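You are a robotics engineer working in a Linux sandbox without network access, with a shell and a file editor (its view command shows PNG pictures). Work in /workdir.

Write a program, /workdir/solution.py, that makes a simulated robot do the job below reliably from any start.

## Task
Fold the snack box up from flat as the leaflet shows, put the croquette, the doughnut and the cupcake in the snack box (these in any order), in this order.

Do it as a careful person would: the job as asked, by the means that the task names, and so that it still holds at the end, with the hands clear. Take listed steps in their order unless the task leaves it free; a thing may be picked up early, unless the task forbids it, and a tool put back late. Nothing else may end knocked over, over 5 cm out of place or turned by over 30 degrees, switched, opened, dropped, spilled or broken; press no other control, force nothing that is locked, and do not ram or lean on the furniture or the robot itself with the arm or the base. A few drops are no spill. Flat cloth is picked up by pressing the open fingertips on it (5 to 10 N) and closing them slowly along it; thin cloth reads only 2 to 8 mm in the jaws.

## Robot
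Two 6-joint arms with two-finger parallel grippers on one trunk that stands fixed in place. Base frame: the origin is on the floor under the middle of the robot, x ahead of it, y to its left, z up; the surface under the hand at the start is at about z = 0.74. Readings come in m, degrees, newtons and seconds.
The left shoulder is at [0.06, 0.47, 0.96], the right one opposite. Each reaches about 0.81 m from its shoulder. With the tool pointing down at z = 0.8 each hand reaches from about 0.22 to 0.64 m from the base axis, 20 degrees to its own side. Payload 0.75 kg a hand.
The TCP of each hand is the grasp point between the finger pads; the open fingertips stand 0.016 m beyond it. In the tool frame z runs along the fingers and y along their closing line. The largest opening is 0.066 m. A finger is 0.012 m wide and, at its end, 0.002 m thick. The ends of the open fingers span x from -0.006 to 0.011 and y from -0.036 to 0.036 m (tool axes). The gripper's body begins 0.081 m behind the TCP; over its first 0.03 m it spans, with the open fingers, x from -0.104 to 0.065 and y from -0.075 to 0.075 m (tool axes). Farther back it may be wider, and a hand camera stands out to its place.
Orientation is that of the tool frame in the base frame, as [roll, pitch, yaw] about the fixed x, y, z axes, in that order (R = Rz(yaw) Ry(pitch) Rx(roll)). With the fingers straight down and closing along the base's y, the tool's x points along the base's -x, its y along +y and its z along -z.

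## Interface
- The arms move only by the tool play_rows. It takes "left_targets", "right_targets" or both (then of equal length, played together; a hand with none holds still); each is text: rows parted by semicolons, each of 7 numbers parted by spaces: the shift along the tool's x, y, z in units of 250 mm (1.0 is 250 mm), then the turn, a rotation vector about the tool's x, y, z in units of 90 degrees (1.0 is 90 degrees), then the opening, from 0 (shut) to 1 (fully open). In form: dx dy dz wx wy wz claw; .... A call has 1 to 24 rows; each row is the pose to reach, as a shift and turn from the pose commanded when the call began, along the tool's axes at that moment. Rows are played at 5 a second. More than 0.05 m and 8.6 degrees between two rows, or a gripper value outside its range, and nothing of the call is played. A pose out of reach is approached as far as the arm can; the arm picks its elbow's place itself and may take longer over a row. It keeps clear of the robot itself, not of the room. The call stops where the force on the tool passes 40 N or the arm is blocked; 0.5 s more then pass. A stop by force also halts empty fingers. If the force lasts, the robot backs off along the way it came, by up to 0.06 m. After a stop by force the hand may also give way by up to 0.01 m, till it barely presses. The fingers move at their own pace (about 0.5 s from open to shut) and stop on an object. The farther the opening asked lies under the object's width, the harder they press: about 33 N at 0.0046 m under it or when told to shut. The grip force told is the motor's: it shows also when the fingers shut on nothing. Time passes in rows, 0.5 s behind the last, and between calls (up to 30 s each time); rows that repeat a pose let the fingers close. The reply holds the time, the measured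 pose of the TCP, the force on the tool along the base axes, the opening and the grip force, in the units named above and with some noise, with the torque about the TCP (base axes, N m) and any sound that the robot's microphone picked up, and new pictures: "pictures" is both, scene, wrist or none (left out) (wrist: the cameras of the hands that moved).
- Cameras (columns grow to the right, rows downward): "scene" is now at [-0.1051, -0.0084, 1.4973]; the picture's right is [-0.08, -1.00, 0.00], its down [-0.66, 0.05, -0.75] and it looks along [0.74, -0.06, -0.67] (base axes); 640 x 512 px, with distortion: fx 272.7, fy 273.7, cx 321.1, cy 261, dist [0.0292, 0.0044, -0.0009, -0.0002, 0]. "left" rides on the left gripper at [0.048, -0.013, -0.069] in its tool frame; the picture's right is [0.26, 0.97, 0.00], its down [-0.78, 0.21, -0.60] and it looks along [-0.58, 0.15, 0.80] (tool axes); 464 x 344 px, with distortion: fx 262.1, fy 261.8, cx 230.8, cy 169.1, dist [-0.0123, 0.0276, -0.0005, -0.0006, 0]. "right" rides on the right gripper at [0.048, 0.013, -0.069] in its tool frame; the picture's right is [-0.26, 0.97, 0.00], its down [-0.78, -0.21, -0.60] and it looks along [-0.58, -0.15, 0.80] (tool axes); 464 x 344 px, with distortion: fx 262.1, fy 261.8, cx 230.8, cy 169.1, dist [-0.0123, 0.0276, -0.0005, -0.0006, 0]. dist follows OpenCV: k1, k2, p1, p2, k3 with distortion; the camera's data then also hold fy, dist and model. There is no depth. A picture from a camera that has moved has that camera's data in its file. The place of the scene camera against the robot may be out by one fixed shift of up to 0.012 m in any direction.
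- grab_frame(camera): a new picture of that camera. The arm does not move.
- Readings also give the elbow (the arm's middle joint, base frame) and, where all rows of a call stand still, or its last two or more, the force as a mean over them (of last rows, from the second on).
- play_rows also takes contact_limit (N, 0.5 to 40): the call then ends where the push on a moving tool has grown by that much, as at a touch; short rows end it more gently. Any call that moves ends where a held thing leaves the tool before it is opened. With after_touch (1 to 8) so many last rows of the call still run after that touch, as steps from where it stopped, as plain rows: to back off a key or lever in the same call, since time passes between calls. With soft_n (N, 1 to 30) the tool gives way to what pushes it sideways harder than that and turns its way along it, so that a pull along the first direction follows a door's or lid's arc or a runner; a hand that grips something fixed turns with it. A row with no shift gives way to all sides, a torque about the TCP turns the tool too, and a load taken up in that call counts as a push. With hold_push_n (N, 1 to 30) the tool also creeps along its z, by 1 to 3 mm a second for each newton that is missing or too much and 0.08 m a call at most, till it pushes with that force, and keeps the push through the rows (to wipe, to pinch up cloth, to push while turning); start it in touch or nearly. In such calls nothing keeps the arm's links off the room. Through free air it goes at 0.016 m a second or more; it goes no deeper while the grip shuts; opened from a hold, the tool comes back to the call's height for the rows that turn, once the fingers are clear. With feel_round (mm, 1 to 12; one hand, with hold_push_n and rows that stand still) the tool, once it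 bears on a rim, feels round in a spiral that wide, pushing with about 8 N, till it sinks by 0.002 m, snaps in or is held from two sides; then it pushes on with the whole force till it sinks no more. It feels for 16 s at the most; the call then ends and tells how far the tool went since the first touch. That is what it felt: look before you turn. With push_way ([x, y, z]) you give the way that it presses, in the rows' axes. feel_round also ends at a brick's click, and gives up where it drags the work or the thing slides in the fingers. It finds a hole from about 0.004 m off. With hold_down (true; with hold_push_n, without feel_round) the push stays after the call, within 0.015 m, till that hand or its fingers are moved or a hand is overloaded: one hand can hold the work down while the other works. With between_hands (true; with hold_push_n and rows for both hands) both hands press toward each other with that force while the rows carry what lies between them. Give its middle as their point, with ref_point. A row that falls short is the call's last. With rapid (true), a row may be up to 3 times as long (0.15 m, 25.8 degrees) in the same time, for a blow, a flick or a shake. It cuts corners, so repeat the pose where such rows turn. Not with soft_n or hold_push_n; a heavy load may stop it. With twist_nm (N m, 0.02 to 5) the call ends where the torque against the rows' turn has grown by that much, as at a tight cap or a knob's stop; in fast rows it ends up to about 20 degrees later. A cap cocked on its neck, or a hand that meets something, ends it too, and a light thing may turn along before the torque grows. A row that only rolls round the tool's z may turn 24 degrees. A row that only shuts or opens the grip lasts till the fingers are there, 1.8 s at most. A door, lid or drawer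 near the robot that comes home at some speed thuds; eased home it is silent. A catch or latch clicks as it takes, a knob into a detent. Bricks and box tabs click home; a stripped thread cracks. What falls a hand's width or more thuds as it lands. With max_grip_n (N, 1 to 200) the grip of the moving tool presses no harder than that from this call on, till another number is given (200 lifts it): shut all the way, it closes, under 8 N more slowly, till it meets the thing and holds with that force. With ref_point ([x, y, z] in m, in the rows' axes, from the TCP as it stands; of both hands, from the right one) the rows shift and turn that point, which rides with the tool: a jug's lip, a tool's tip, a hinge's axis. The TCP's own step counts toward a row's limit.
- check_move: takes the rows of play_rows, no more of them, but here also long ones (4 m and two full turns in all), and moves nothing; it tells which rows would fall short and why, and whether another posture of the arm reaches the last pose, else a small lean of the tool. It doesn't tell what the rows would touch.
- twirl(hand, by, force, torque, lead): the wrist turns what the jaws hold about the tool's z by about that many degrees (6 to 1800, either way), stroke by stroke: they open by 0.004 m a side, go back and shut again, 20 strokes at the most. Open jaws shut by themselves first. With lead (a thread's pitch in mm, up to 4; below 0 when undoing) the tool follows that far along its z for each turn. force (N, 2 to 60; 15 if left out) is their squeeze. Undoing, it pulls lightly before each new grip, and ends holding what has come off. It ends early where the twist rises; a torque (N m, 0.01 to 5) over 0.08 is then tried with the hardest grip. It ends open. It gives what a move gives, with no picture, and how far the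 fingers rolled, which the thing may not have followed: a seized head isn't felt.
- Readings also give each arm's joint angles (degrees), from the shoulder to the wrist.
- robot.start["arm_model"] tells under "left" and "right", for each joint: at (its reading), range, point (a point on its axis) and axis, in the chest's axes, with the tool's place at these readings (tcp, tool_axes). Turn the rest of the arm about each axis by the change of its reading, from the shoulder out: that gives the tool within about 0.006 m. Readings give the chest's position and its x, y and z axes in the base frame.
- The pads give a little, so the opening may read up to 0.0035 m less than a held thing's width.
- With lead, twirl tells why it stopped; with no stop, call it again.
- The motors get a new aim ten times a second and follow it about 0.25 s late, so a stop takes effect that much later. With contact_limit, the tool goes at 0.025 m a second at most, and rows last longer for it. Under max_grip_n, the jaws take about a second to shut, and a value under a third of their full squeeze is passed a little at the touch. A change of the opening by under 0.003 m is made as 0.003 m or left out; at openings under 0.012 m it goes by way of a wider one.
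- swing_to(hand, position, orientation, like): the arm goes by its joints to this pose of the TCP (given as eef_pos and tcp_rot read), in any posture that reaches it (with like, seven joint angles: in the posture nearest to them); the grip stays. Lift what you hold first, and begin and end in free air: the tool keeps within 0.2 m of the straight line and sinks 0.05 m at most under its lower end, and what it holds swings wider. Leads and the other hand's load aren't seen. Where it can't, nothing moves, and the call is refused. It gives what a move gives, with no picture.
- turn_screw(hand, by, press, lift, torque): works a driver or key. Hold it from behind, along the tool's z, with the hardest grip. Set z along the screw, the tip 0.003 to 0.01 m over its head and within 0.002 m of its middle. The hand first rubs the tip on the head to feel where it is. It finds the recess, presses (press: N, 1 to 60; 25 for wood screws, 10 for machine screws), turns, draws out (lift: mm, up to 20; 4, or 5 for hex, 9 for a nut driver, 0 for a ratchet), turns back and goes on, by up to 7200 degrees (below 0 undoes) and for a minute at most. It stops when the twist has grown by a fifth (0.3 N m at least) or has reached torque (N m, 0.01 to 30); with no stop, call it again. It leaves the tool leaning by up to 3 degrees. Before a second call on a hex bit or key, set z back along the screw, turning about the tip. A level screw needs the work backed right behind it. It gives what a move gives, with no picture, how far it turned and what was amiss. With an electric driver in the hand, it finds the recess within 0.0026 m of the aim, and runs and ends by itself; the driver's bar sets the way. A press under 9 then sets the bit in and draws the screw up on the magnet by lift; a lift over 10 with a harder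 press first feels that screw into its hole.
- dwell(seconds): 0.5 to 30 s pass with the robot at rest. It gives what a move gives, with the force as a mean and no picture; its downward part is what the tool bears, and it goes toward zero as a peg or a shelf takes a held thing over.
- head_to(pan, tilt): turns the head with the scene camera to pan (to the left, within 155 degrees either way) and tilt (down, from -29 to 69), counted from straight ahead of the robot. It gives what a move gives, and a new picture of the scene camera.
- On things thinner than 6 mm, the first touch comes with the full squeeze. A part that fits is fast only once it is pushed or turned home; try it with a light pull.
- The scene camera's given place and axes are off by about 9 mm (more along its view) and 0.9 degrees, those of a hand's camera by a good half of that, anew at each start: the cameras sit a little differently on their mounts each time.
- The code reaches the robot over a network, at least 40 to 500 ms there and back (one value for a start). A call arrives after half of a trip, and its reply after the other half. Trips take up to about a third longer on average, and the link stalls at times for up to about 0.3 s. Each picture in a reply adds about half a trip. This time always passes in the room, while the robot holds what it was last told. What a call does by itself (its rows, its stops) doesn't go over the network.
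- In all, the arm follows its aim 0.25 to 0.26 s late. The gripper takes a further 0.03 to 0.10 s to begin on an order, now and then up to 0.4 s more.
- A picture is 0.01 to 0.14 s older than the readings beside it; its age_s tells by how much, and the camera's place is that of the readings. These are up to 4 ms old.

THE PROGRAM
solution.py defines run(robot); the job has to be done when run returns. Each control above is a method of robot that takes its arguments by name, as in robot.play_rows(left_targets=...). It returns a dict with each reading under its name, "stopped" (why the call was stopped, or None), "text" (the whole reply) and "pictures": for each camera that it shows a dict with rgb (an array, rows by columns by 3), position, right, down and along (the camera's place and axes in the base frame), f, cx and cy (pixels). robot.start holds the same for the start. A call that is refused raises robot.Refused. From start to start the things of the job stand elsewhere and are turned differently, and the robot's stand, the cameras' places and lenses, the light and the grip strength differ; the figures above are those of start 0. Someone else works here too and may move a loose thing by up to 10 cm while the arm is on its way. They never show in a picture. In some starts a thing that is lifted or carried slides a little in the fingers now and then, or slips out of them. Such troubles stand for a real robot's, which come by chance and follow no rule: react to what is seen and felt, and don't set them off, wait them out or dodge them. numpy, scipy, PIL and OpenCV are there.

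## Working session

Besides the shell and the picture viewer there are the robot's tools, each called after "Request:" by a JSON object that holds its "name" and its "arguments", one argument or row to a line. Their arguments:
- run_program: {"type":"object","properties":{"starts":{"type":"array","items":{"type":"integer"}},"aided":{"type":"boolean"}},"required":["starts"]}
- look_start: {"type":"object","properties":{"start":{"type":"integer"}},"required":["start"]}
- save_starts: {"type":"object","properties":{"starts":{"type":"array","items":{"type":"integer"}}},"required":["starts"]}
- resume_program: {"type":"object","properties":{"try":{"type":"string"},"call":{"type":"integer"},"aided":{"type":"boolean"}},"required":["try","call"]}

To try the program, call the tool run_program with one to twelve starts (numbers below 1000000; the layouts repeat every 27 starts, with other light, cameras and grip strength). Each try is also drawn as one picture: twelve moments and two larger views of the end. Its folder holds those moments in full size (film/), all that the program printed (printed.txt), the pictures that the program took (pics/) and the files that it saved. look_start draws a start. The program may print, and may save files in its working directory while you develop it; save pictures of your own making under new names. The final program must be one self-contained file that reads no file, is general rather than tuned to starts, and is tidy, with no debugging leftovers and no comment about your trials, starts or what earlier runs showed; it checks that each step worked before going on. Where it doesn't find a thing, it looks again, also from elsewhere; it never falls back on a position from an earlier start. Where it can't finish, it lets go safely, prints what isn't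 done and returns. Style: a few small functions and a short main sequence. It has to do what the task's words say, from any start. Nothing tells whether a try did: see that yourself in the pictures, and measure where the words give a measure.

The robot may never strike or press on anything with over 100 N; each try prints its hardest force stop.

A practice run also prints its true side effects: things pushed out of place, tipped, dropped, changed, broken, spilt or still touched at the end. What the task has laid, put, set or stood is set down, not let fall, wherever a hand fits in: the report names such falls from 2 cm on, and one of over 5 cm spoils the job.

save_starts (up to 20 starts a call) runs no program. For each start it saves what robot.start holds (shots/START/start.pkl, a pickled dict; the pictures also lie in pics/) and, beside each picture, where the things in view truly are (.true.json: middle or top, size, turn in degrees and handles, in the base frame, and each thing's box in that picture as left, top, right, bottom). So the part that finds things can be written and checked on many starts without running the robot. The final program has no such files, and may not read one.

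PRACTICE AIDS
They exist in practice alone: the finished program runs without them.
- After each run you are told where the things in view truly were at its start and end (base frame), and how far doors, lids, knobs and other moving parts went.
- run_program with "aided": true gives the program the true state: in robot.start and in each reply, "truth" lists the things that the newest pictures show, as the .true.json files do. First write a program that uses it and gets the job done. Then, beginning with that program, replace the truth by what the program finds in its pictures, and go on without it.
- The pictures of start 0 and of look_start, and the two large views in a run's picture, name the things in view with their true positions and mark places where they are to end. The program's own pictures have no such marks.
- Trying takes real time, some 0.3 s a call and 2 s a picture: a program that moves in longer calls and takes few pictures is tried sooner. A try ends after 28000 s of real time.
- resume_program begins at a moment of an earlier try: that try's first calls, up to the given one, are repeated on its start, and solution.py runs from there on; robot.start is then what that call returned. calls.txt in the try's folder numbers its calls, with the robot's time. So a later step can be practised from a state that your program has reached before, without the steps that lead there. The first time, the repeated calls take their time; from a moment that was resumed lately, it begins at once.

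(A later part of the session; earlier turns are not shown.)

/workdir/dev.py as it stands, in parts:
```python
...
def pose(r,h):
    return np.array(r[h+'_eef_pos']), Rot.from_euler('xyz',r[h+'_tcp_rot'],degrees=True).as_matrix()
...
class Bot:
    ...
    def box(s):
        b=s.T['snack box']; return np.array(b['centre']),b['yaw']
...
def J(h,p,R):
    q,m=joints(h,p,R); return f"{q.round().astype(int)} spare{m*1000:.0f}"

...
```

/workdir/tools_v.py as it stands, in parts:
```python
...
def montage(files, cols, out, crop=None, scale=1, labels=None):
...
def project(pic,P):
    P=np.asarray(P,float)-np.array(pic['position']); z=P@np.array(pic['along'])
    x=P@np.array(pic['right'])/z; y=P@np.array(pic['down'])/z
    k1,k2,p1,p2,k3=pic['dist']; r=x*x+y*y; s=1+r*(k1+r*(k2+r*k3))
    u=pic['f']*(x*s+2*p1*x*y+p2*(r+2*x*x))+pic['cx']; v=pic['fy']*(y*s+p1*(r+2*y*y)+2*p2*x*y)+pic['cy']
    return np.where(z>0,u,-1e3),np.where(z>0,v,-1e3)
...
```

View /workdir/v/a.png

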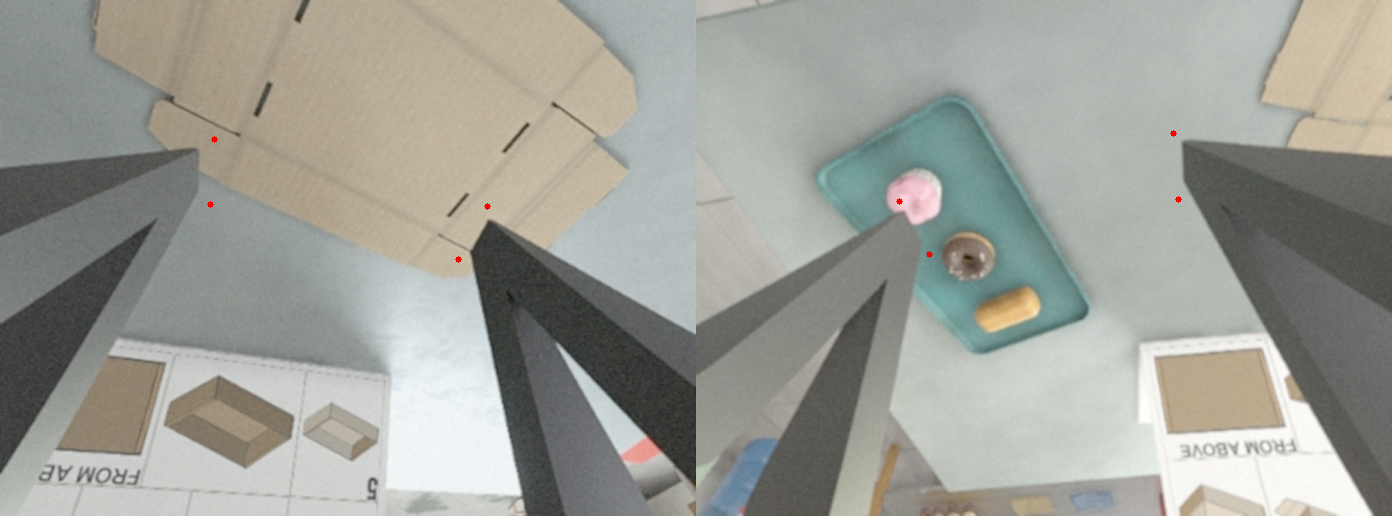

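```bash
cd /workdir; cat > vis.py <<'E'
import numpy as np, cv2
from scipy.spatial.transform import Rotation as Rot
X,Y,UP=np.eye(3)
TABLE=.74; W,L,HALF=.0664,.0982,.0015
def unit(v): v=np.asarray(v,float); return v/np.linalg.norm(v,axis=-1,keepdims=True)
def turn(axis,deg): return Rot.from_rotvec(unit(axis)*np.radians(deg)).as_matrix()
def cs(d): return np.cos(np.radians(d)),np.sin(np.radians(d))
def mirror(*half): return np.array([*half,*[(r,-t) for r,t in half[::-1]]])/1e3
BASE,WALL,OUTER,STRIP,INNER=mirror((-98.2,66.4),(98.2,66.4)),mirror((0,94.5),(48.8,94.5)),mirror((0,68.3),(48,68.3)),mirror((0,65),(7,65)),mirror((0,65),(46.5,62.5))
EAR=np.array([(3.3,0),(3.3,57),(6,60),(30,60),(43.5,37),(46.5,0)])/1e3
SIDES=(1,-1)
FLAT={**{(n,s):0. for n in ('wall','outer','strip','inner') for s in SIDES},**{('ear',s,k):0. for s in SIDES for k in SIDES}}
def panels(a):
    """name -> (origin, axis away from the crease, second axis, outline), in the box's frame"""
    out={('base',):(UP*HALF,Y,X,BASE)}
    for s in SIDES:
        c,n=cs(a['wall',s]); o=X*s*W+UP*HALF; d=X*s*c+UP*n; inward=-X*s*n+UP*c
        out['wall',s]=(o,d,Y,WALL)
        for k in SIDES:
            c,n=cs(a['ear',s,k]); out['ear',s,k]=(o+Y*k*.095,d,Y*k*c+inward*n,EAR)
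        o,total=Y*s*L+UP*HALF,0
        for name,shape in (('outer',OUTER),('strip',STRIP),('inner',INNER)):
            total+=a[name,s]; c,n=cs(total); d=Y*s*c+UP*n
            out[name,s]=(o,d,X,shape); o=o+d*shape[1,0]
    return out
def outline_samples(step=.006):
    """name -> points along each panel's outline, with outward directions"""
    out={}
    for name,(_,_,_,shape) in panels(FLAT).items():
        rows=[]
        for p,q in zip(shape,np.roll(shape,-1,0)):
            n=int(np.linalg.norm(q-p)/step); t=unit(q-p); m=np.array([t[1],-t[0]]); m*=np.sign(m@(p-shape.mean(0)))
            rows+=[[*(p+(q-p)*(i+.5)/n),*m] for i in range(n)]
        out[name]=np.array(rows)
    return out
SAMPLES=outline_samples()
OWNER=[n for n,s in SAMPLES.items() for _ in s]
def edges(a):
    P,M,N=[],[],[]
    for name,(o,d,e,_) in panels(a).items():
        s=SAMPLES[name]; B=np.array([d,e]); P.append(o+s[:,:2]@B); M.append(s[:,2:]@B); N.append(np.tile(np.cross(d,e),(len(s),1)))
    return np.vstack(P),np.vstack(M),np.vstack(N)
def first_hit(a,eye,P):
    """how far along each ray from the eye (1 = at its point) the box is first met"""
    best=np.full(len(P),np.inf); D=P-eye
    for o,d,e,shape in panels(a).values():
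        n=np.cross(d,e); t=((o-eye)@n)/(D@n+1e-12); q=(eye+D*t[:,None]-o)@np.array([d,e]).T
        side=np.roll(shape,-1,0)-shape; c=side[:,0]*(q[:,1:]-shape[:,1])-side[:,1]*(q[:,:1]-shape[:,0])
        best=np.where(((c>0).all(1)|(c<0).all(1))&(t>0),np.minimum(best,t),best)
    return best
def pixels(pic,Q):
    z=np.maximum(Q[...,2],1e-3); x,y=Q[...,0]/z,Q[...,1]/z; r=np.minimum(x*x+y*y,3); k1,k2,p1,p2,k3=pic['dist']; s=1+r*(k1+r*(k2+r*k3))
    return np.stack([pic['f']*(x*s+2*p1*x*y+p2*(r+2*x*x))+pic['cx'],pic['fy']*(y*s+p1*(r+2*y*y)+2*p2*x*y)+pic['cy']],-1)
def camera(pic):
    return np.array(pic['position'],float),Rot.from_matrix(np.column_stack([pic['right'],pic['down'],pic['along']])).as_matrix()
def sample(img,uv,outside=0):
    flat=np.clip(uv,-99,9999).reshape(len(uv),-1,2).astype('f4')
    return cv2.remap(img,flat,None,cv2.INTER_LINEAR,borderValue=outside).reshape(uv.shape[:-1])
def logs(pic): return np.log(cv2.GaussianBlur(pic['rgb'].astype('f4'),(0,0),.8)+10)
def gauss_newton(residual,x,mean,sigma,scale,rounds=3):
    for _ in range(rounds):
        r=residual(x); J=np.array([(residual(x+np.eye(len(x))[i]*sigma[i]*1e-3)-r)*1e3 for i in range(len(x))]).T
        w=1/(1+(r/scale)**2)/max(scale,2)**2; H=J.T@(J*w[:,None])+np.eye(len(x))
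        x=x-sigma*np.linalg.solve(H,J.T@(w*r)+(x-mean)/sigma)
    return x,sigma*np.sqrt(np.diag(np.linalg.inv(H)))
def peak(score,offsets):
    i=np.clip(score.argmax(1),1,score.shape[1]-2); k=np.arange(len(i)); a,b,c=score[k,i-1],score[k,i],score[k,i+1]
    return offsets[i]+np.clip((a-c)/(2*np.minimum(a-2*b+c,-1e-6)),-1,1),b
E
cat > /tmp/fing.py <<'E'
import sys; sys.path.insert(0,'/workdir')
from vis import *; import pickle
from dev import pose
from scipy.optimize import least_squares
np.set_printoptions(precision=2,suppress=True,linewidth=200)
S=[pickle.load(open(f'/workdir/shots/{n}/start.pkl','rb')) for n in range(27)]
def mount(s,h):
    t,R=pose(s,h); c,C=camera(s['pictures'][h]); return R.T@(c-t),R.T@C
def model(m):
    T1,T2=np.array([m[0],m[2],16]),np.array([m[1],m[2],16]); B0=T1+[0,m[3],0]
    return [(T1,T2),(B0,B0+np.array([m[4],m[5],-1])*40),(T1,T1+np.array([m[6],m[7],-1])*40),(T2,T2+np.array([m[8],m[9],-1])*50)]
def pts(m):
    P=[];T=[]
    for i,(a,b) in enumerate(model(m)):
        for s in (1,-1):
            for f in np.linspace(.15,.85,5) if i==0 else np.linspace(.1,1,14): P.append((a+(b-a)*f)*[1,s,1]); T.append(unit(b-a)*[1,s,1])
    return np.array(P)/1e3,np.array(T)
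pic=S[9]['pictures']['left']; c,C=mount(S[9],'left')
pk={(-1,1):(0,170),(-1,2):(0,252),(-1,3):(20,515),(1,1):(696,332),(1,2):(696,397),(1,3):(528,515)}
def r0(x):
    m,d=x[:10],x[10:]; M=model(m); pr=lambda p,s: pixels(pic,((p*[1,s,1]-d)/1e3-c)@C)*1.5; r=[]
    for s,q in ((-1,[(197,149),(197,188)]),(1,[(490,220),(471,252)])):
        r+=[*(pr(M[0][0],s)-q[0]),*(pr(M[0][1],s)-q[1])]
    for (s,i),q in pk.items():
        a,b=pr(M[i][0],s),pr(M[i][1],s); t=unit(b-a); r.append((q-a)@[t[1],-t[0]]/2)
    return np.r_[r,(m-[7,-3,33,0,.2,.3,.2,0,-.2,0])/[3,3,.3,.5,.3,.3,.3,.05,.3,.05],d/4]
x=least_squares(r0,[7,-3,33,0,.2,.3,.2,0,-.2,0,0,0,0]).x; m=x[:10]; print(x,r0(x)[:14])
D=[]
for s in S:
    for h in ('left','right'):
        pic=s['pictures'][h]; g=logs(pic).mean(2); D.append([pic,*mount(s,h),cv2.Sobel(g,cv2.CV_32F,1,0)/8,cv2.Sobel(g,cv2.CV_32F,0,1)/8,g])
def nrm(pic,c,C,P,T):
    u=pixels(pic,(P-c)@C); t=unit(pixels(pic,(P+T*1e-4-c)@C)-u); return u,t[...,::-1]*[1,-1]
P,T=pts(m); G=np.stack(np.meshgrid(*[np.arange(-12,12.1,1.)]*3),-1).reshape(-1,3)/1e3; ds=[]
for pic,c,C,gx,gy,g in D:
    u0,n=nrm(pic,c,C,P,T); u=pixels(pic,(P-G[:,None]-c)@C); b=lambda i: cv2.GaussianBlur(i,(0,0),1.2)
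    sc=np.minimum(np.abs(sample(b(gx),u)*n[:,0]+sample(b(gy),u)*n[:,1]),.06).sum(1); ds.append(G[sc.argmax()]*1e3)
ds=np.array(ds)
for it in range(5):
    P,T=pts(m); obs=[]
    for (pic,c,C,gx,gy,g),d in zip(D,ds):
        u,n=nrm(pic,c+d/1e3,C,P,T); o=np.arange(-4,5.); U=u[:,None]+o[:,None]*n[:,None]; sc=np.abs(sample(gx,U)*n[:,:1]+sample(gy,U)*n[:,1:]); k,v=peak(sc,o); obs.append((u+k[:,None]*n,n,v>.02))
    def res(x):
        P,_=pts(x[:10]); dd=x[10:].reshape(-1,3)
        return np.concatenate([((pixels(p[0],(P-p[1]-d/1e3)@p[2])-q)*n).sum(1)*ok for p,d,(q,n,ok) in zip(D,dd,obs)]+[dd.ravel()/3.,[(x[2]-33)*30,x[7]*300,x[9]*300]])
    R=least_squares(res,np.r_[m,ds.ravel()],loss='soft_l1',f_scale=.7,max_nfev=6); m,ds=R.x[:10],R.x[10:].reshape(-1,3); print(m,np.median(np.abs(R.fun)))
print(ds[::2].mean(0),ds[1::2].mean(0),ds.std(0)); print(np.array(model(m))); pickle.dump(ds,open('/tmp/ds.pkl','wb'))
ims=[]
for i in (0,7,18,29,42,47):
    pic,c,C=D[i][:3]; im=(255*(pic['rgb'][...,::-1]/255.)**.55).astype('u1').copy()
    for q in pixels(pic,(pts(m)[0]-c-ds[i]/1e3)@C): cv2.circle(im,tuple(q.round().astype(int)),1,(0,0,255),-1)
    ims.append(im)
from tools_v import montage; montage(ims,3,'/workdir/v/a.png')
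E
time python3 /tmp/fing.py
```

```text
[ 7.65 -1.79 33.12 -0.    0.26  0.29  0.2   0.05 -0.29  0.05 -3.3   1.63  6.74] [ 0.55  0.2  -1.06  0.97 -0.6  -0.55  0.56 -0.89  0.01 -0.2  -0.2   0.02 -0.21 -0.2 ]
[ 7.69 -1.8  33.11  0.01  0.19  0.44  0.19  0.09 -0.3   0.06] 1.0897874408324144
[ 7.77 -2.55 33.24 -0.2   0.17  0.52  0.16  0.15 -0.34  0.08] 0.5948545624585863
[ 7.77 -2.55 33.24 -0.2   0.17  0.52  0.16  0.15 -0.34  0.08] 0.6207966642165818
[ 7.77 -2.55 33.24 -0.2   0.17  0.52  0.16  0.15 -0.34  0.08] 0.6207966642165818
[ 7.77 -2.55 33.24 -0.2   0.17  0.52  0.16  0.15 -0.34  0.08] 0.6207966642165818
[-1.29  0.57 -0.95] [-1.09 -0.74  0.23] [4.54 3.34 4.13]
[[[  7.77  33.24  16.  ]
  [ -2.55  33.24  16.  ]]

 [[  7.77  33.05  16.  ]
  [ 14.47  54.   -24.  ]]

 [[  7.77  33.24  16.  ]
  [ 14.05  39.4  -24.  ]]

 [[ -2.55  33.24  16.  ]
  [-19.53  37.49 -34.  ]]]
real	0m19.952s
user	0m21.628s
sys	0m1.015s
```

View /workdir/v/a.png

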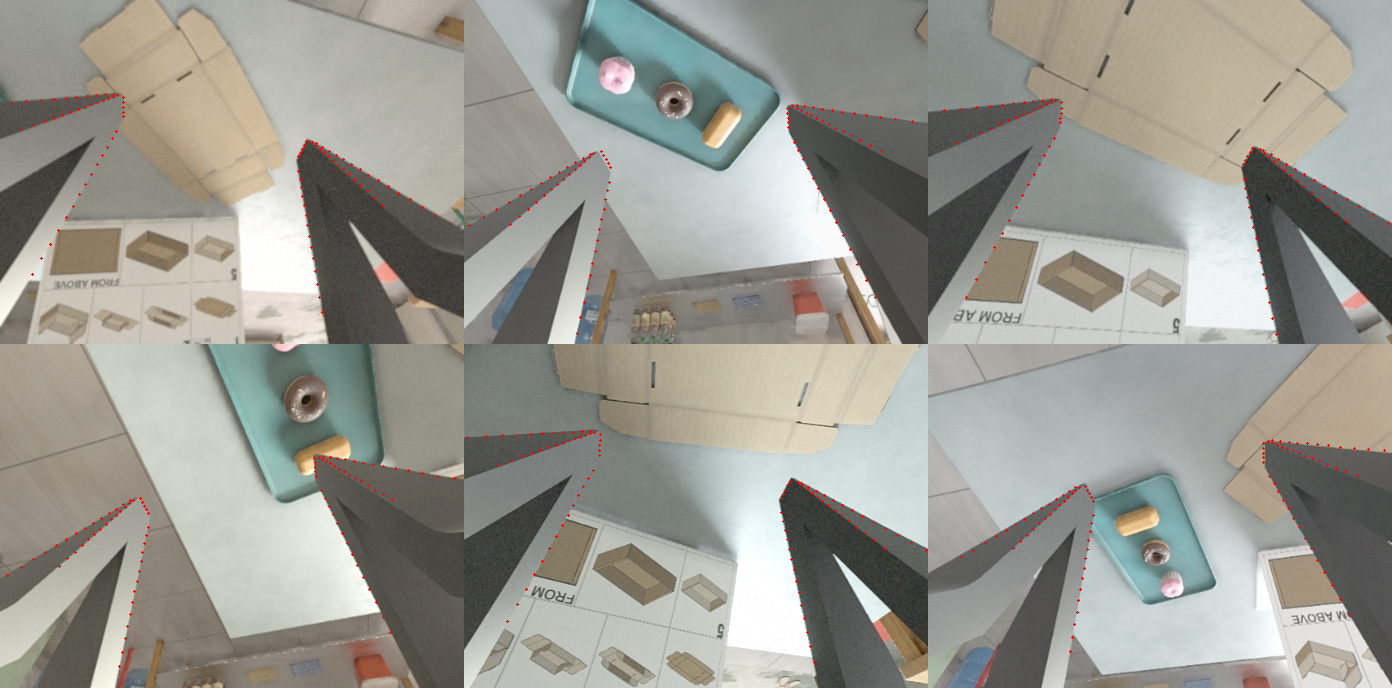

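```bash
cd /workdir; cat > /tmp/fing2.py <<'E'
exec(open('/tmp/fing.py').read().split("pic=S[9]")[0])
D=[]
for s in S:
    for h in ('left','right'):
        pic=s['pictures'][h]; g=logs(pic).mean(2); D.append([pic,*mount(s,h),cv2.Sobel(g,cv2.CV_32F,1,0)/8,cv2.Sobel(g,cv2.CV_32F,0,1)/8])
def pts(mm):
    P=[];T=[]
    for s,m in ((1,mm[:10]),(-1,mm[10:])):
        for i,(a,b) in enumerate(model(m)):
            for f in np.linspace(.2,.8,6) if i==0 else np.linspace(.08,.8 if i<3 else 1,14): P.append((a+(b-a)*f)*[1,s,1]); T.append(unit(b-a)*[1,s,1])
    return np.array(P)/1e3,np.array(T)
def pr(p,d,P): return pixels(p[0],(P-p[1]-d[:3]/1e3)@p[2]@Rot.from_rotvec(np.radians(d[3:])).as_matrix())
def search(p,d,P,T,R):
    u=pr(p,d,P); n=unit(pr(p,d,P+T*1e-4)-u)[:,::-1]*[1,-1]; o=np.arange(-R,R+1.); U=u[:,None]+o[:,None]*n[:,None]
    k,v=peak(np.abs(sample(p[3],U)*n[:,:1]+sample(p[4],U)*n[:,1:]),o); return u+k[:,None]*n,n,v>.02
m=np.tile([7.7,-2.5,33.2,0,.19,.45,.19,.09,-.3,.06],2); ds=np.c_[pickle.load(open('/tmp/ds.pkl','rb')),np.zeros((54,3))]
sig=np.array([4,4,4,.4,.4,.4])
from scipy.sparse import lil_matrix
for it,R in enumerate((8,8,6,5,4,3,3)):
    P,T=pts(m); obs=[search(p,d,P,T,R) for p,d in zip(D,ds)]; N=len(P)
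    def part(P,i,d): q,n,ok=obs[i]; return ((pr(D[i],d,P)-q)*n).sum(1)*ok
    for k in range(3):
        P=pts(m)[0]; J=np.zeros((54*N,20+324)); r=np.concatenate([part(P,i,ds[i]) for i in range(54)])
        for j in range(20):
            Q=pts(m+np.eye(20)[j]*1e-3)[0]; J[:,j]=(np.concatenate([part(Q,i,ds[i]) for i in range(54)])-r)*1e3
        for i in range(54):
            for j in range(6): J[i*N:i*N+N,20+6*i+j]=(part(P,i,ds[i]+np.eye(6)[j]*1e-3)-r[i*N:i*N+N])*1e3
        w=1/(1+(r/(R/4))**2)/2; s0=np.r_[np.tile([3,3,.1,.5,.3,.3,.3,.1,.3,.1],2),np.tile(sig,54)]; x=np.r_[m,ds.ravel()]; x0=np.r_[np.tile([8,-2,33,0,.2,.45,.2,0,-.3,0],2),np.zeros(324)]
        x=x-np.linalg.solve(J.T@(J*w[:,None])+np.diag(1/s0**2),J.T@(w*r)+(x-x0)/s0**2); m,ds=x[:20],x[20:].reshape(-1,6)
print(m.reshape(2,10),np.median(np.abs(r[r!=0]))); print(ds[::2].mean(0),ds[1::2].mean(0),ds.std(0)); print(np.array([np.median(np.abs(q[q!=0])) for q in r.reshape(54,-1)])); pickle.dump(ds,open('/tmp/ds2.pkl','wb'))
print([[np.round(p,1).tolist() for e in model(mm) for p in e] for mm in (m[:10],m[10:])])
E
time python3 /tmp/fing2.py
```

```text
[[ 9.05 -1.1  33.    0.08  0.2   0.43  0.22  0.35 -0.33  0.08]
 [ 9.11 -1.15 32.99  0.2   0.19  0.46  0.18  0.1  -0.34  0.08]] 0.13798505271814676
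[-0.31  0.55 -0.16  0.05  0.05 -0.16] [ 0.05 -0.63  0.75 -0.01 -0.02  0.17] [4.5  3.25 4.33 0.15 0.17 0.34]
[0.15 0.14 0.1  0.13 0.15 0.16 0.08 0.19 0.12 0.16 0.15 0.21 0.1  0.17 0.12 0.16 0.13 0.25 0.12 0.2  0.11 0.15 0.1  0.13 0.09 0.15 0.12 0.16 0.13 0.13 0.12 0.09 0.16 0.33 0.08 0.2  0.1  0.21 0.15
 0.15 0.15 0.3  0.11 0.13 0.17 0.19 0.07 0.13 0.1  0.14 0.1  0.15 0.18 0.21]
[[[9.0, 33.0, 16.0], [-1.1, 33.0, 16.0], [9.0, 33.1, 16.0], [17.1, 50.3, -24.0], [9.0, 33.0, 16.0], [18.0, 46.9, -24.0], [-1.1, 33.0, 16.0], [-17.7, 37.1, -34.0]], [[9.1, 33.0, 16.0], [-1.2, 33.0, 16.0], [9.1, 33.2, 16.0], [16.7, 51.5, -24.0], [9.1, 33.0, 16.0], [16.3, 37.1, -24.0], [-1.2, 33.0, 16.0], [-18.1, 37.2, -34.0]]]
real	0m5.111s
user	0m7.393s
sys	0m0.347s
```

```bash
cd /workdir
cat >> vis.py <<'E'
def normals(project,P,T):
    uv=project(P); return uv,unit(project(P+T*1e-4)-uv)[:,::-1]*[1,-1]
def slope(img,uv,n,gap=1.): return sample(img,uv-n*gap,np.nan)-sample(img,uv+n*gap,np.nan)
def search(img,uv,n,reach,signed):
    """the strongest step across each point: where it lies and how strong it is"""
    offsets=np.arange(-reach,reach+1.); step=np.nan_to_num(slope(img,uv[:,None]+offsets[:,None]*n[:,None],n[:,None],1.5))
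    at,strength=peak((step if signed else np.abs(step))*(1-.3*(offsets/reach)**2),offsets)
    return uv+at[:,None]*n,strength
FINGER_EDGES=np.array([[(9.1,33,16),(-1.1,33,16)],[(9.1,33.1,16),(15.3,47.4,-16)],[(-1.1,33,16),(-17.9,37.1,-34)]])/1e3
def calibrate(pic,p,R):
    """the camera's true place and axes in the tool frame, from the edges of the open fingers"""
    eye,C=camera(pic); eye,C=R.T@(eye-p),R.T@C; grey=logs(pic).mean(2)
    ends=np.vstack([FINGER_EDGES,FINGER_EDGES*[1,-1,1]]); f=np.linspace(.12,.88,12)[:,None,None]
    P=(ends[:,0]*(1-f)+ends[:,1]*f).reshape(-1,3); T=np.tile(ends[:,1]-ends[:,0],(12,1))*30
    axes=lambda x: C@Rot.from_rotvec(x[3:]).as_matrix()
    shown=lambda x,P: pixels(pic,(P-eye-x[:3])@axes(x))
    n=normals(lambda P: shown(np.zeros(6),P),P,T)[1]; grid=np.stack(np.meshgrid(*[np.arange(-.015,.0151,.001)]*3),-1).reshape(-1,3)
    steps=np.nan_to_num(slope(cv2.GaussianBlur(grey,(0,0),1.2),pixels(pic,(P-eye-grid[:,None])@C),n,1.5))
    x=np.r_[grid[np.minimum(np.abs(steps),.15).sum(1).argmax()],0,0,0]
    for reach in (6,4,3):
        uv,n=normals(lambda P: shown(x,P),P,T); found,strength=search(grey,uv,n,reach,False)
        x,_=gauss_newton(lambda x: ((shown(x,P)-found)*n).sum(1)*(strength>.06),x,0,np.array([.005]*3+[.006]*3),reach/4)
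    return eye+x[:3],axes(x)
def finger_mask(pic,mount,opening):
    mask=np.zeros(pic['rgb'].shape[:2],'u1'); g=opening*500
    for s in SIDES:
        P=np.array([(x,s*(g+y),z) for z,xs,ys in ((16,(-1,9),(0,2)),(-40,(-20,21),(0,27)),(-62,(-28,24),(0,38))) for x in xs for y in ys])/1e3
        cv2.fillConvexPoly(mask,cv2.convexHull(pixels(pic,(P-mount[0])@mount[1]).astype('i4')),1)
    return cv2.dilate(mask,np.ones((11,11))).astype('f4')
class View:
    """a hand camera's picture of the box. x: the box's x, y and yaw, the hand's true height and turn against its readings, then the free creases"""
    def __init__(s,pic,p,R,mount,opening,blobs=()):
        s.pic,s.p,s.R,s.mount,s.blobs=pic,p,R,mount,blobs
        log=logs(pic); s.kraft=log[...,0]-log[...,2]; s.grey=log.mean(2); s.fingers=finger_mask(pic,mount,opening)
    def eye(s,x):
        B=turn(UP,x[2]); R=Rot.from_rotvec(np.radians(x[4:7])).as_matrix()@s.R
        return B.T@(s.p+UP*x[3]+R@s.mount[0]-[x[0],x[1],TABLE]),B.T@R@s.mount[1]
    def project(s,x,P):
        eye,C=s.eye(x); return pixels(s.pic,(P-eye)@C)
    def visible(s,x,a):
        """edge points in sight: their offsets to the card's face, pixels, outward normals, and which of them border on the background"""
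        eye,C=s.eye(x); P,M,N=edges(a); out=unit(np.cross(P-eye,np.cross(M,N))); out*=np.sign((out*M).sum(1))[:,None]
        face=np.sign((out*N).sum(1))*HALF; P=P+N*face[:,None]; far=np.linalg.norm(P-eye,axis=1)
        uv=s.project(x,P); n=unit(s.project(x,P+np.cross(M,N)*1e-4)-uv)[:,::-1]*[1,-1]; n*=np.sign((n*(s.project(x,P+out*1e-4)-uv)).sum(1))[:,None]
        ok=((P-eye)@C[:,2]>.04)&(sample(s.fingers,uv,1)==0)&(first_hit(a,eye,P)>1-.007/far)
        for centre,radius in s.blobs:
            q=turn(UP,x[2]).T@(centre-[x[0],x[1],TABLE])-eye; t=np.clip((P-eye)@q/far**2,0,1)
            ok&=np.linalg.norm((P-eye)*t[:,None]-q,axis=1)>radius
        return face,uv,n,ok,ok&np.isinf(first_hit(a,eye,P+out*.004))
    def coarse(s,x,a,shift,yaw):
        face,_,n,_,rim=s.visible(x,a); P=edges(a)[0][rim]; d=np.linspace(-shift,shift,2*int(shift/.005)+1); blurred=cv2.GaussianBlur(s.kraft,(0,0),3); best=(-1,x)
        D=np.stack(np.meshgrid(d,d,[0.]),-1).reshape(-1,3)
        for t in np.linspace(-yaw,yaw,2*int(yaw/2.5)+1):
            y=x+np.eye(len(x))[2]*t; uv=s.project(y,P+(D@turn(UP,y[2]))[:,None])
            score=(np.clip(np.nan_to_num(slope(blurred,uv,n[rim],7)),0,.5)*(sample(s.fingers,uv,1)==0)).sum(1); i=score.argmax()
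            if score[i]>best[0]: y[:2]+=D[i,:2]; best=(score[i],y)
        return best[1]
    def refine(s,x,a,free,sigma,reaches=(16,10,6,4,3)):
        creases=lambda x: {**a,**dict(zip(free,x[7:]))}; mean=x.copy()
        for reach in reaches:
            face,uv,n,_,rim=s.visible(x,creases(x)); found,strength=search(s.kraft,uv,n,reach,True)
            use=rim&(strength>.14)&(sample(s.fingers,found,1)==0)
            def residual(x):
                P,_,N=edges(creases(x)); return ((s.project(x,(P+N*face[:,None])[use])-found[use])*n[use]).sum(1)
            x,spread=gauss_newton(residual,x,mean,sigma,reach/3,2)
        return x,spread,(np.abs(residual(x))<1.5).sum()/max(rim.sum(),1)
    def drawn(s,x,a):
        im=(255*(s.pic['rgb'][...,::-1]/255.)**.7).astype('u1').copy(); _,uv,n,ok,rim=s.visible(x,a); im[s.fingers>0]//=2
        for q,r in zip(uv[ok],rim[ok]): cv2.circle(im,tuple(q.round().astype(int)),1,(0,0,255) if r else (255,0,0),-1)
        return im
E
cat > /tmp/t.py <<'E'
import sys; sys.path.insert(0,'/workdir')
from vis import *; import pickle,json,time
from dev import pose
from tools_v import montage
np.set_printoptions(precision=1,suppress=True,linewidth=200)
ds=pickle.load(open('/tmp/ds2.pkl','rb')); ims=[]; E=[]
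for n in range(27):
    s=pickle.load(open(f'shots/{n}/start.pkl','rb')); M={}
    for j,h in enumerate(('left','right')):
        pic=s['pictures'][h]; p,R=pose(s,h); M[h]=calibrate(pic,p,R); E.append((M[h][0]-R.T@(pic['position']-p))*1e3-ds[2*n+j,:3])
    b=[t for t in json.load(open(f'shots/{n}/pics/000_scene.true.json'))['things'] if t['name']=='snack box'][0]; h='left'; p,R=pose(s,h); t0=time.time()
    v=View(s['pictures'][h],p,R,M[h],.066); x0=np.array([*b['centre'][:2],b['yaw']%180-90,0,0,0,0]); x=v.coarse(x0,FLAT,.04,5)
    x,sp,q=v.refine(x,FLAT,[],np.array([.03,.03,.3,.01,4,4,4])); k=np.array([1e3,1e3,1,1e3,1,1,1])
    if n<14 or q<.8: print(n,(x0-x)[:2]*1e3,(x*k)[3:],sp*k,'%.2f %.2fs'%(q,time.time()-t0),np.array(s['left_joint angles'])[[0,1,3,5]].round())
    ims.append(v.drawn(x,FLAT))
print(np.abs(E).max(0),np.std(E,0)); montage(ims[:6],3,'v/a.png')
E
python3 /tmp/t.py
```

```text
0 [10.1 -1.9] [ 0.7  2.9 -3.3  2. ] [3.8 3.3 0.3 3.7 0.5 0.7 0.4] 0.98 0.18s [ 61.  21.  58. 102.]
1 [-4.4 -5.4] [-2.9 -2.6 -2.5 -0.5] [3.1 5.9 0.3 1.6 0.9 0.5 0.4] 0.91 0.17s [52. 18. 71. 92.]
2 [-3.   7.9] [-0.9  1.1  1.3  0.5] [1.8 3.3 0.3 1.3 0.5 0.4 0.3] 0.92 0.16s [56. 36. 50. 95.]
3 [-7.4  5. ] [-0.3 -1.8  1.1 -0.6] [4.5 4.2 0.3 2.3 0.6 0.8 0.4] 0.95 0.16s [ 64.  40.  32. 110.]
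4 [-0.9  9.8] [-1.5  0.6 -0.5  0.3] [5.3 7.2 0.3 2.9 1.  0.9 0.6] 0.96 0.11s [ 57.  49.  21. 111.]
5 [ 2.8 -3.5] [-5.4  1.2 -3.   0.2] [2.5 5.6 0.3 4.6 0.6 0.6 0.5] 0.98 0.13s [60.  9. 77. 96.]
6 [-1.6 -2.3] [-3.2  0.1 -0.5  1. ] [3.2 5.3 0.3 2.7 0.7 0.6 0.4] 0.94 0.14s [ 62.  32.  42. 108.]
7 [-3.3  0.9] [-1.6  0.8  0.2  0.4] [5.9 8.2 0.3 2.3 1.2 0.9 0.5] 0.93 0.13s [ 62.  27.  54. 100.]
8 [ 1.4 -0.9] [-3.   1.9 -0.4  0.1] [2.9 6.7 0.3 1.8 1.  0.6 0.5] 0.91 0.13s [52. 16. 84. 82.]
9 [ 0.1 -0.4] [-2.6  1.4 -3.2  0.2] [2.9 5.7 0.3 1.7 0.9 0.6 0.5] 0.92 0.13s [42. 12. 90. 79.]
10 [-8.8  0.5] [-2.8 -1.7  0.4 -1. ] [1.7 2.9 0.3 1.4 0.5 0.4 0.3] 0.89 0.13s [43. 16. 84. 81.]
11 [-2.7 20.7] [ 4.6 -1.4  2.3 -0. ] [3.1 6.7 0.3 2.6 1.1 0.6 0.5] 0.93 0.13s [55. 33. 50. 99.]
12 [-4.4 10.8] [ 7.4 -2.7  0.3 -0.1] [3.2 7.1 0.3 1.4 1.1 0.6 0.4] 0.90 0.13s [42. 15. 81. 86.]
13 [-0.4 -3.8] [-5.1  2.3 -1.9 -0.1] [4.9 6.9 0.3 2.3 1.  0.8 0.5] 0.95 0.13s [54. 28. 57. 96.]
[2.6 3.5 7.7] [0.5 0.7 1.4]
```

View /workdir/v/a.png

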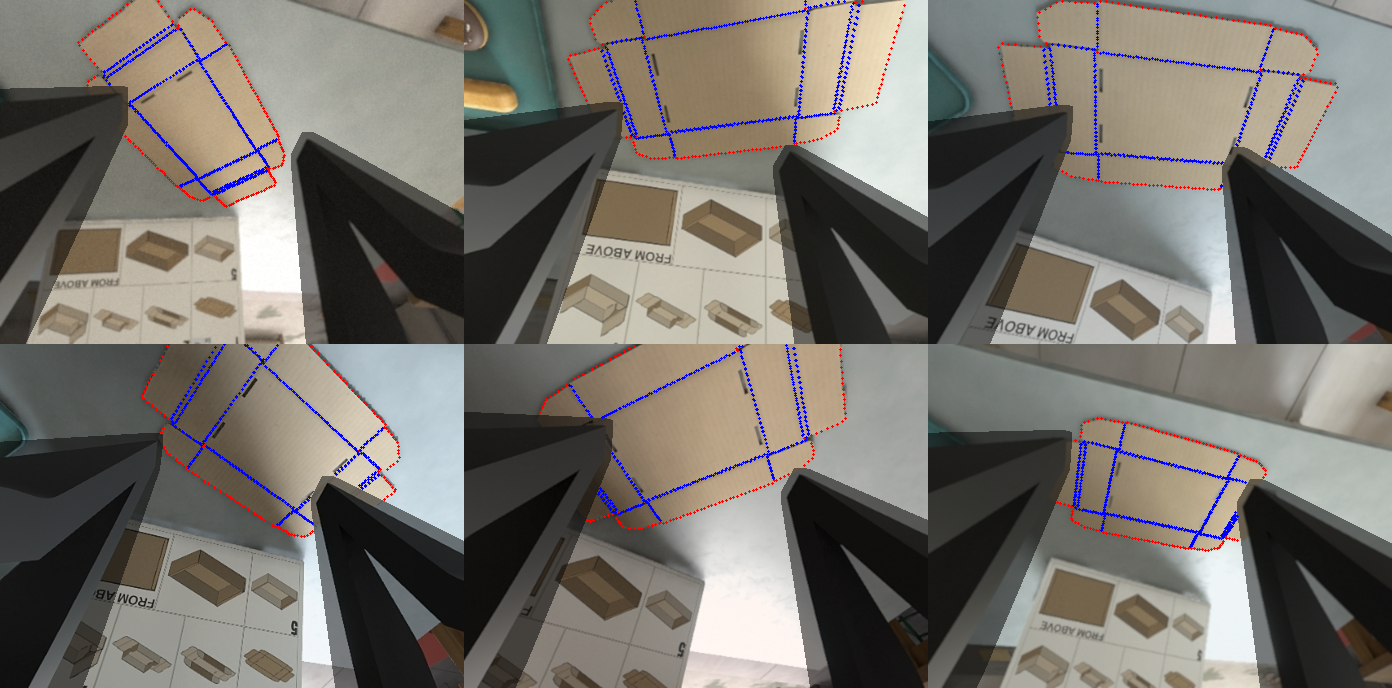

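```bash
cd /workdir && ls
```

```text
__pycache__
dev.py
fake.py
fitk.py
last.sh
lay.py
o.sh
pics
prim.py
reach.py
runs
shots
solution.py
st.py
start0
tools_v.py
v
vis.py
```

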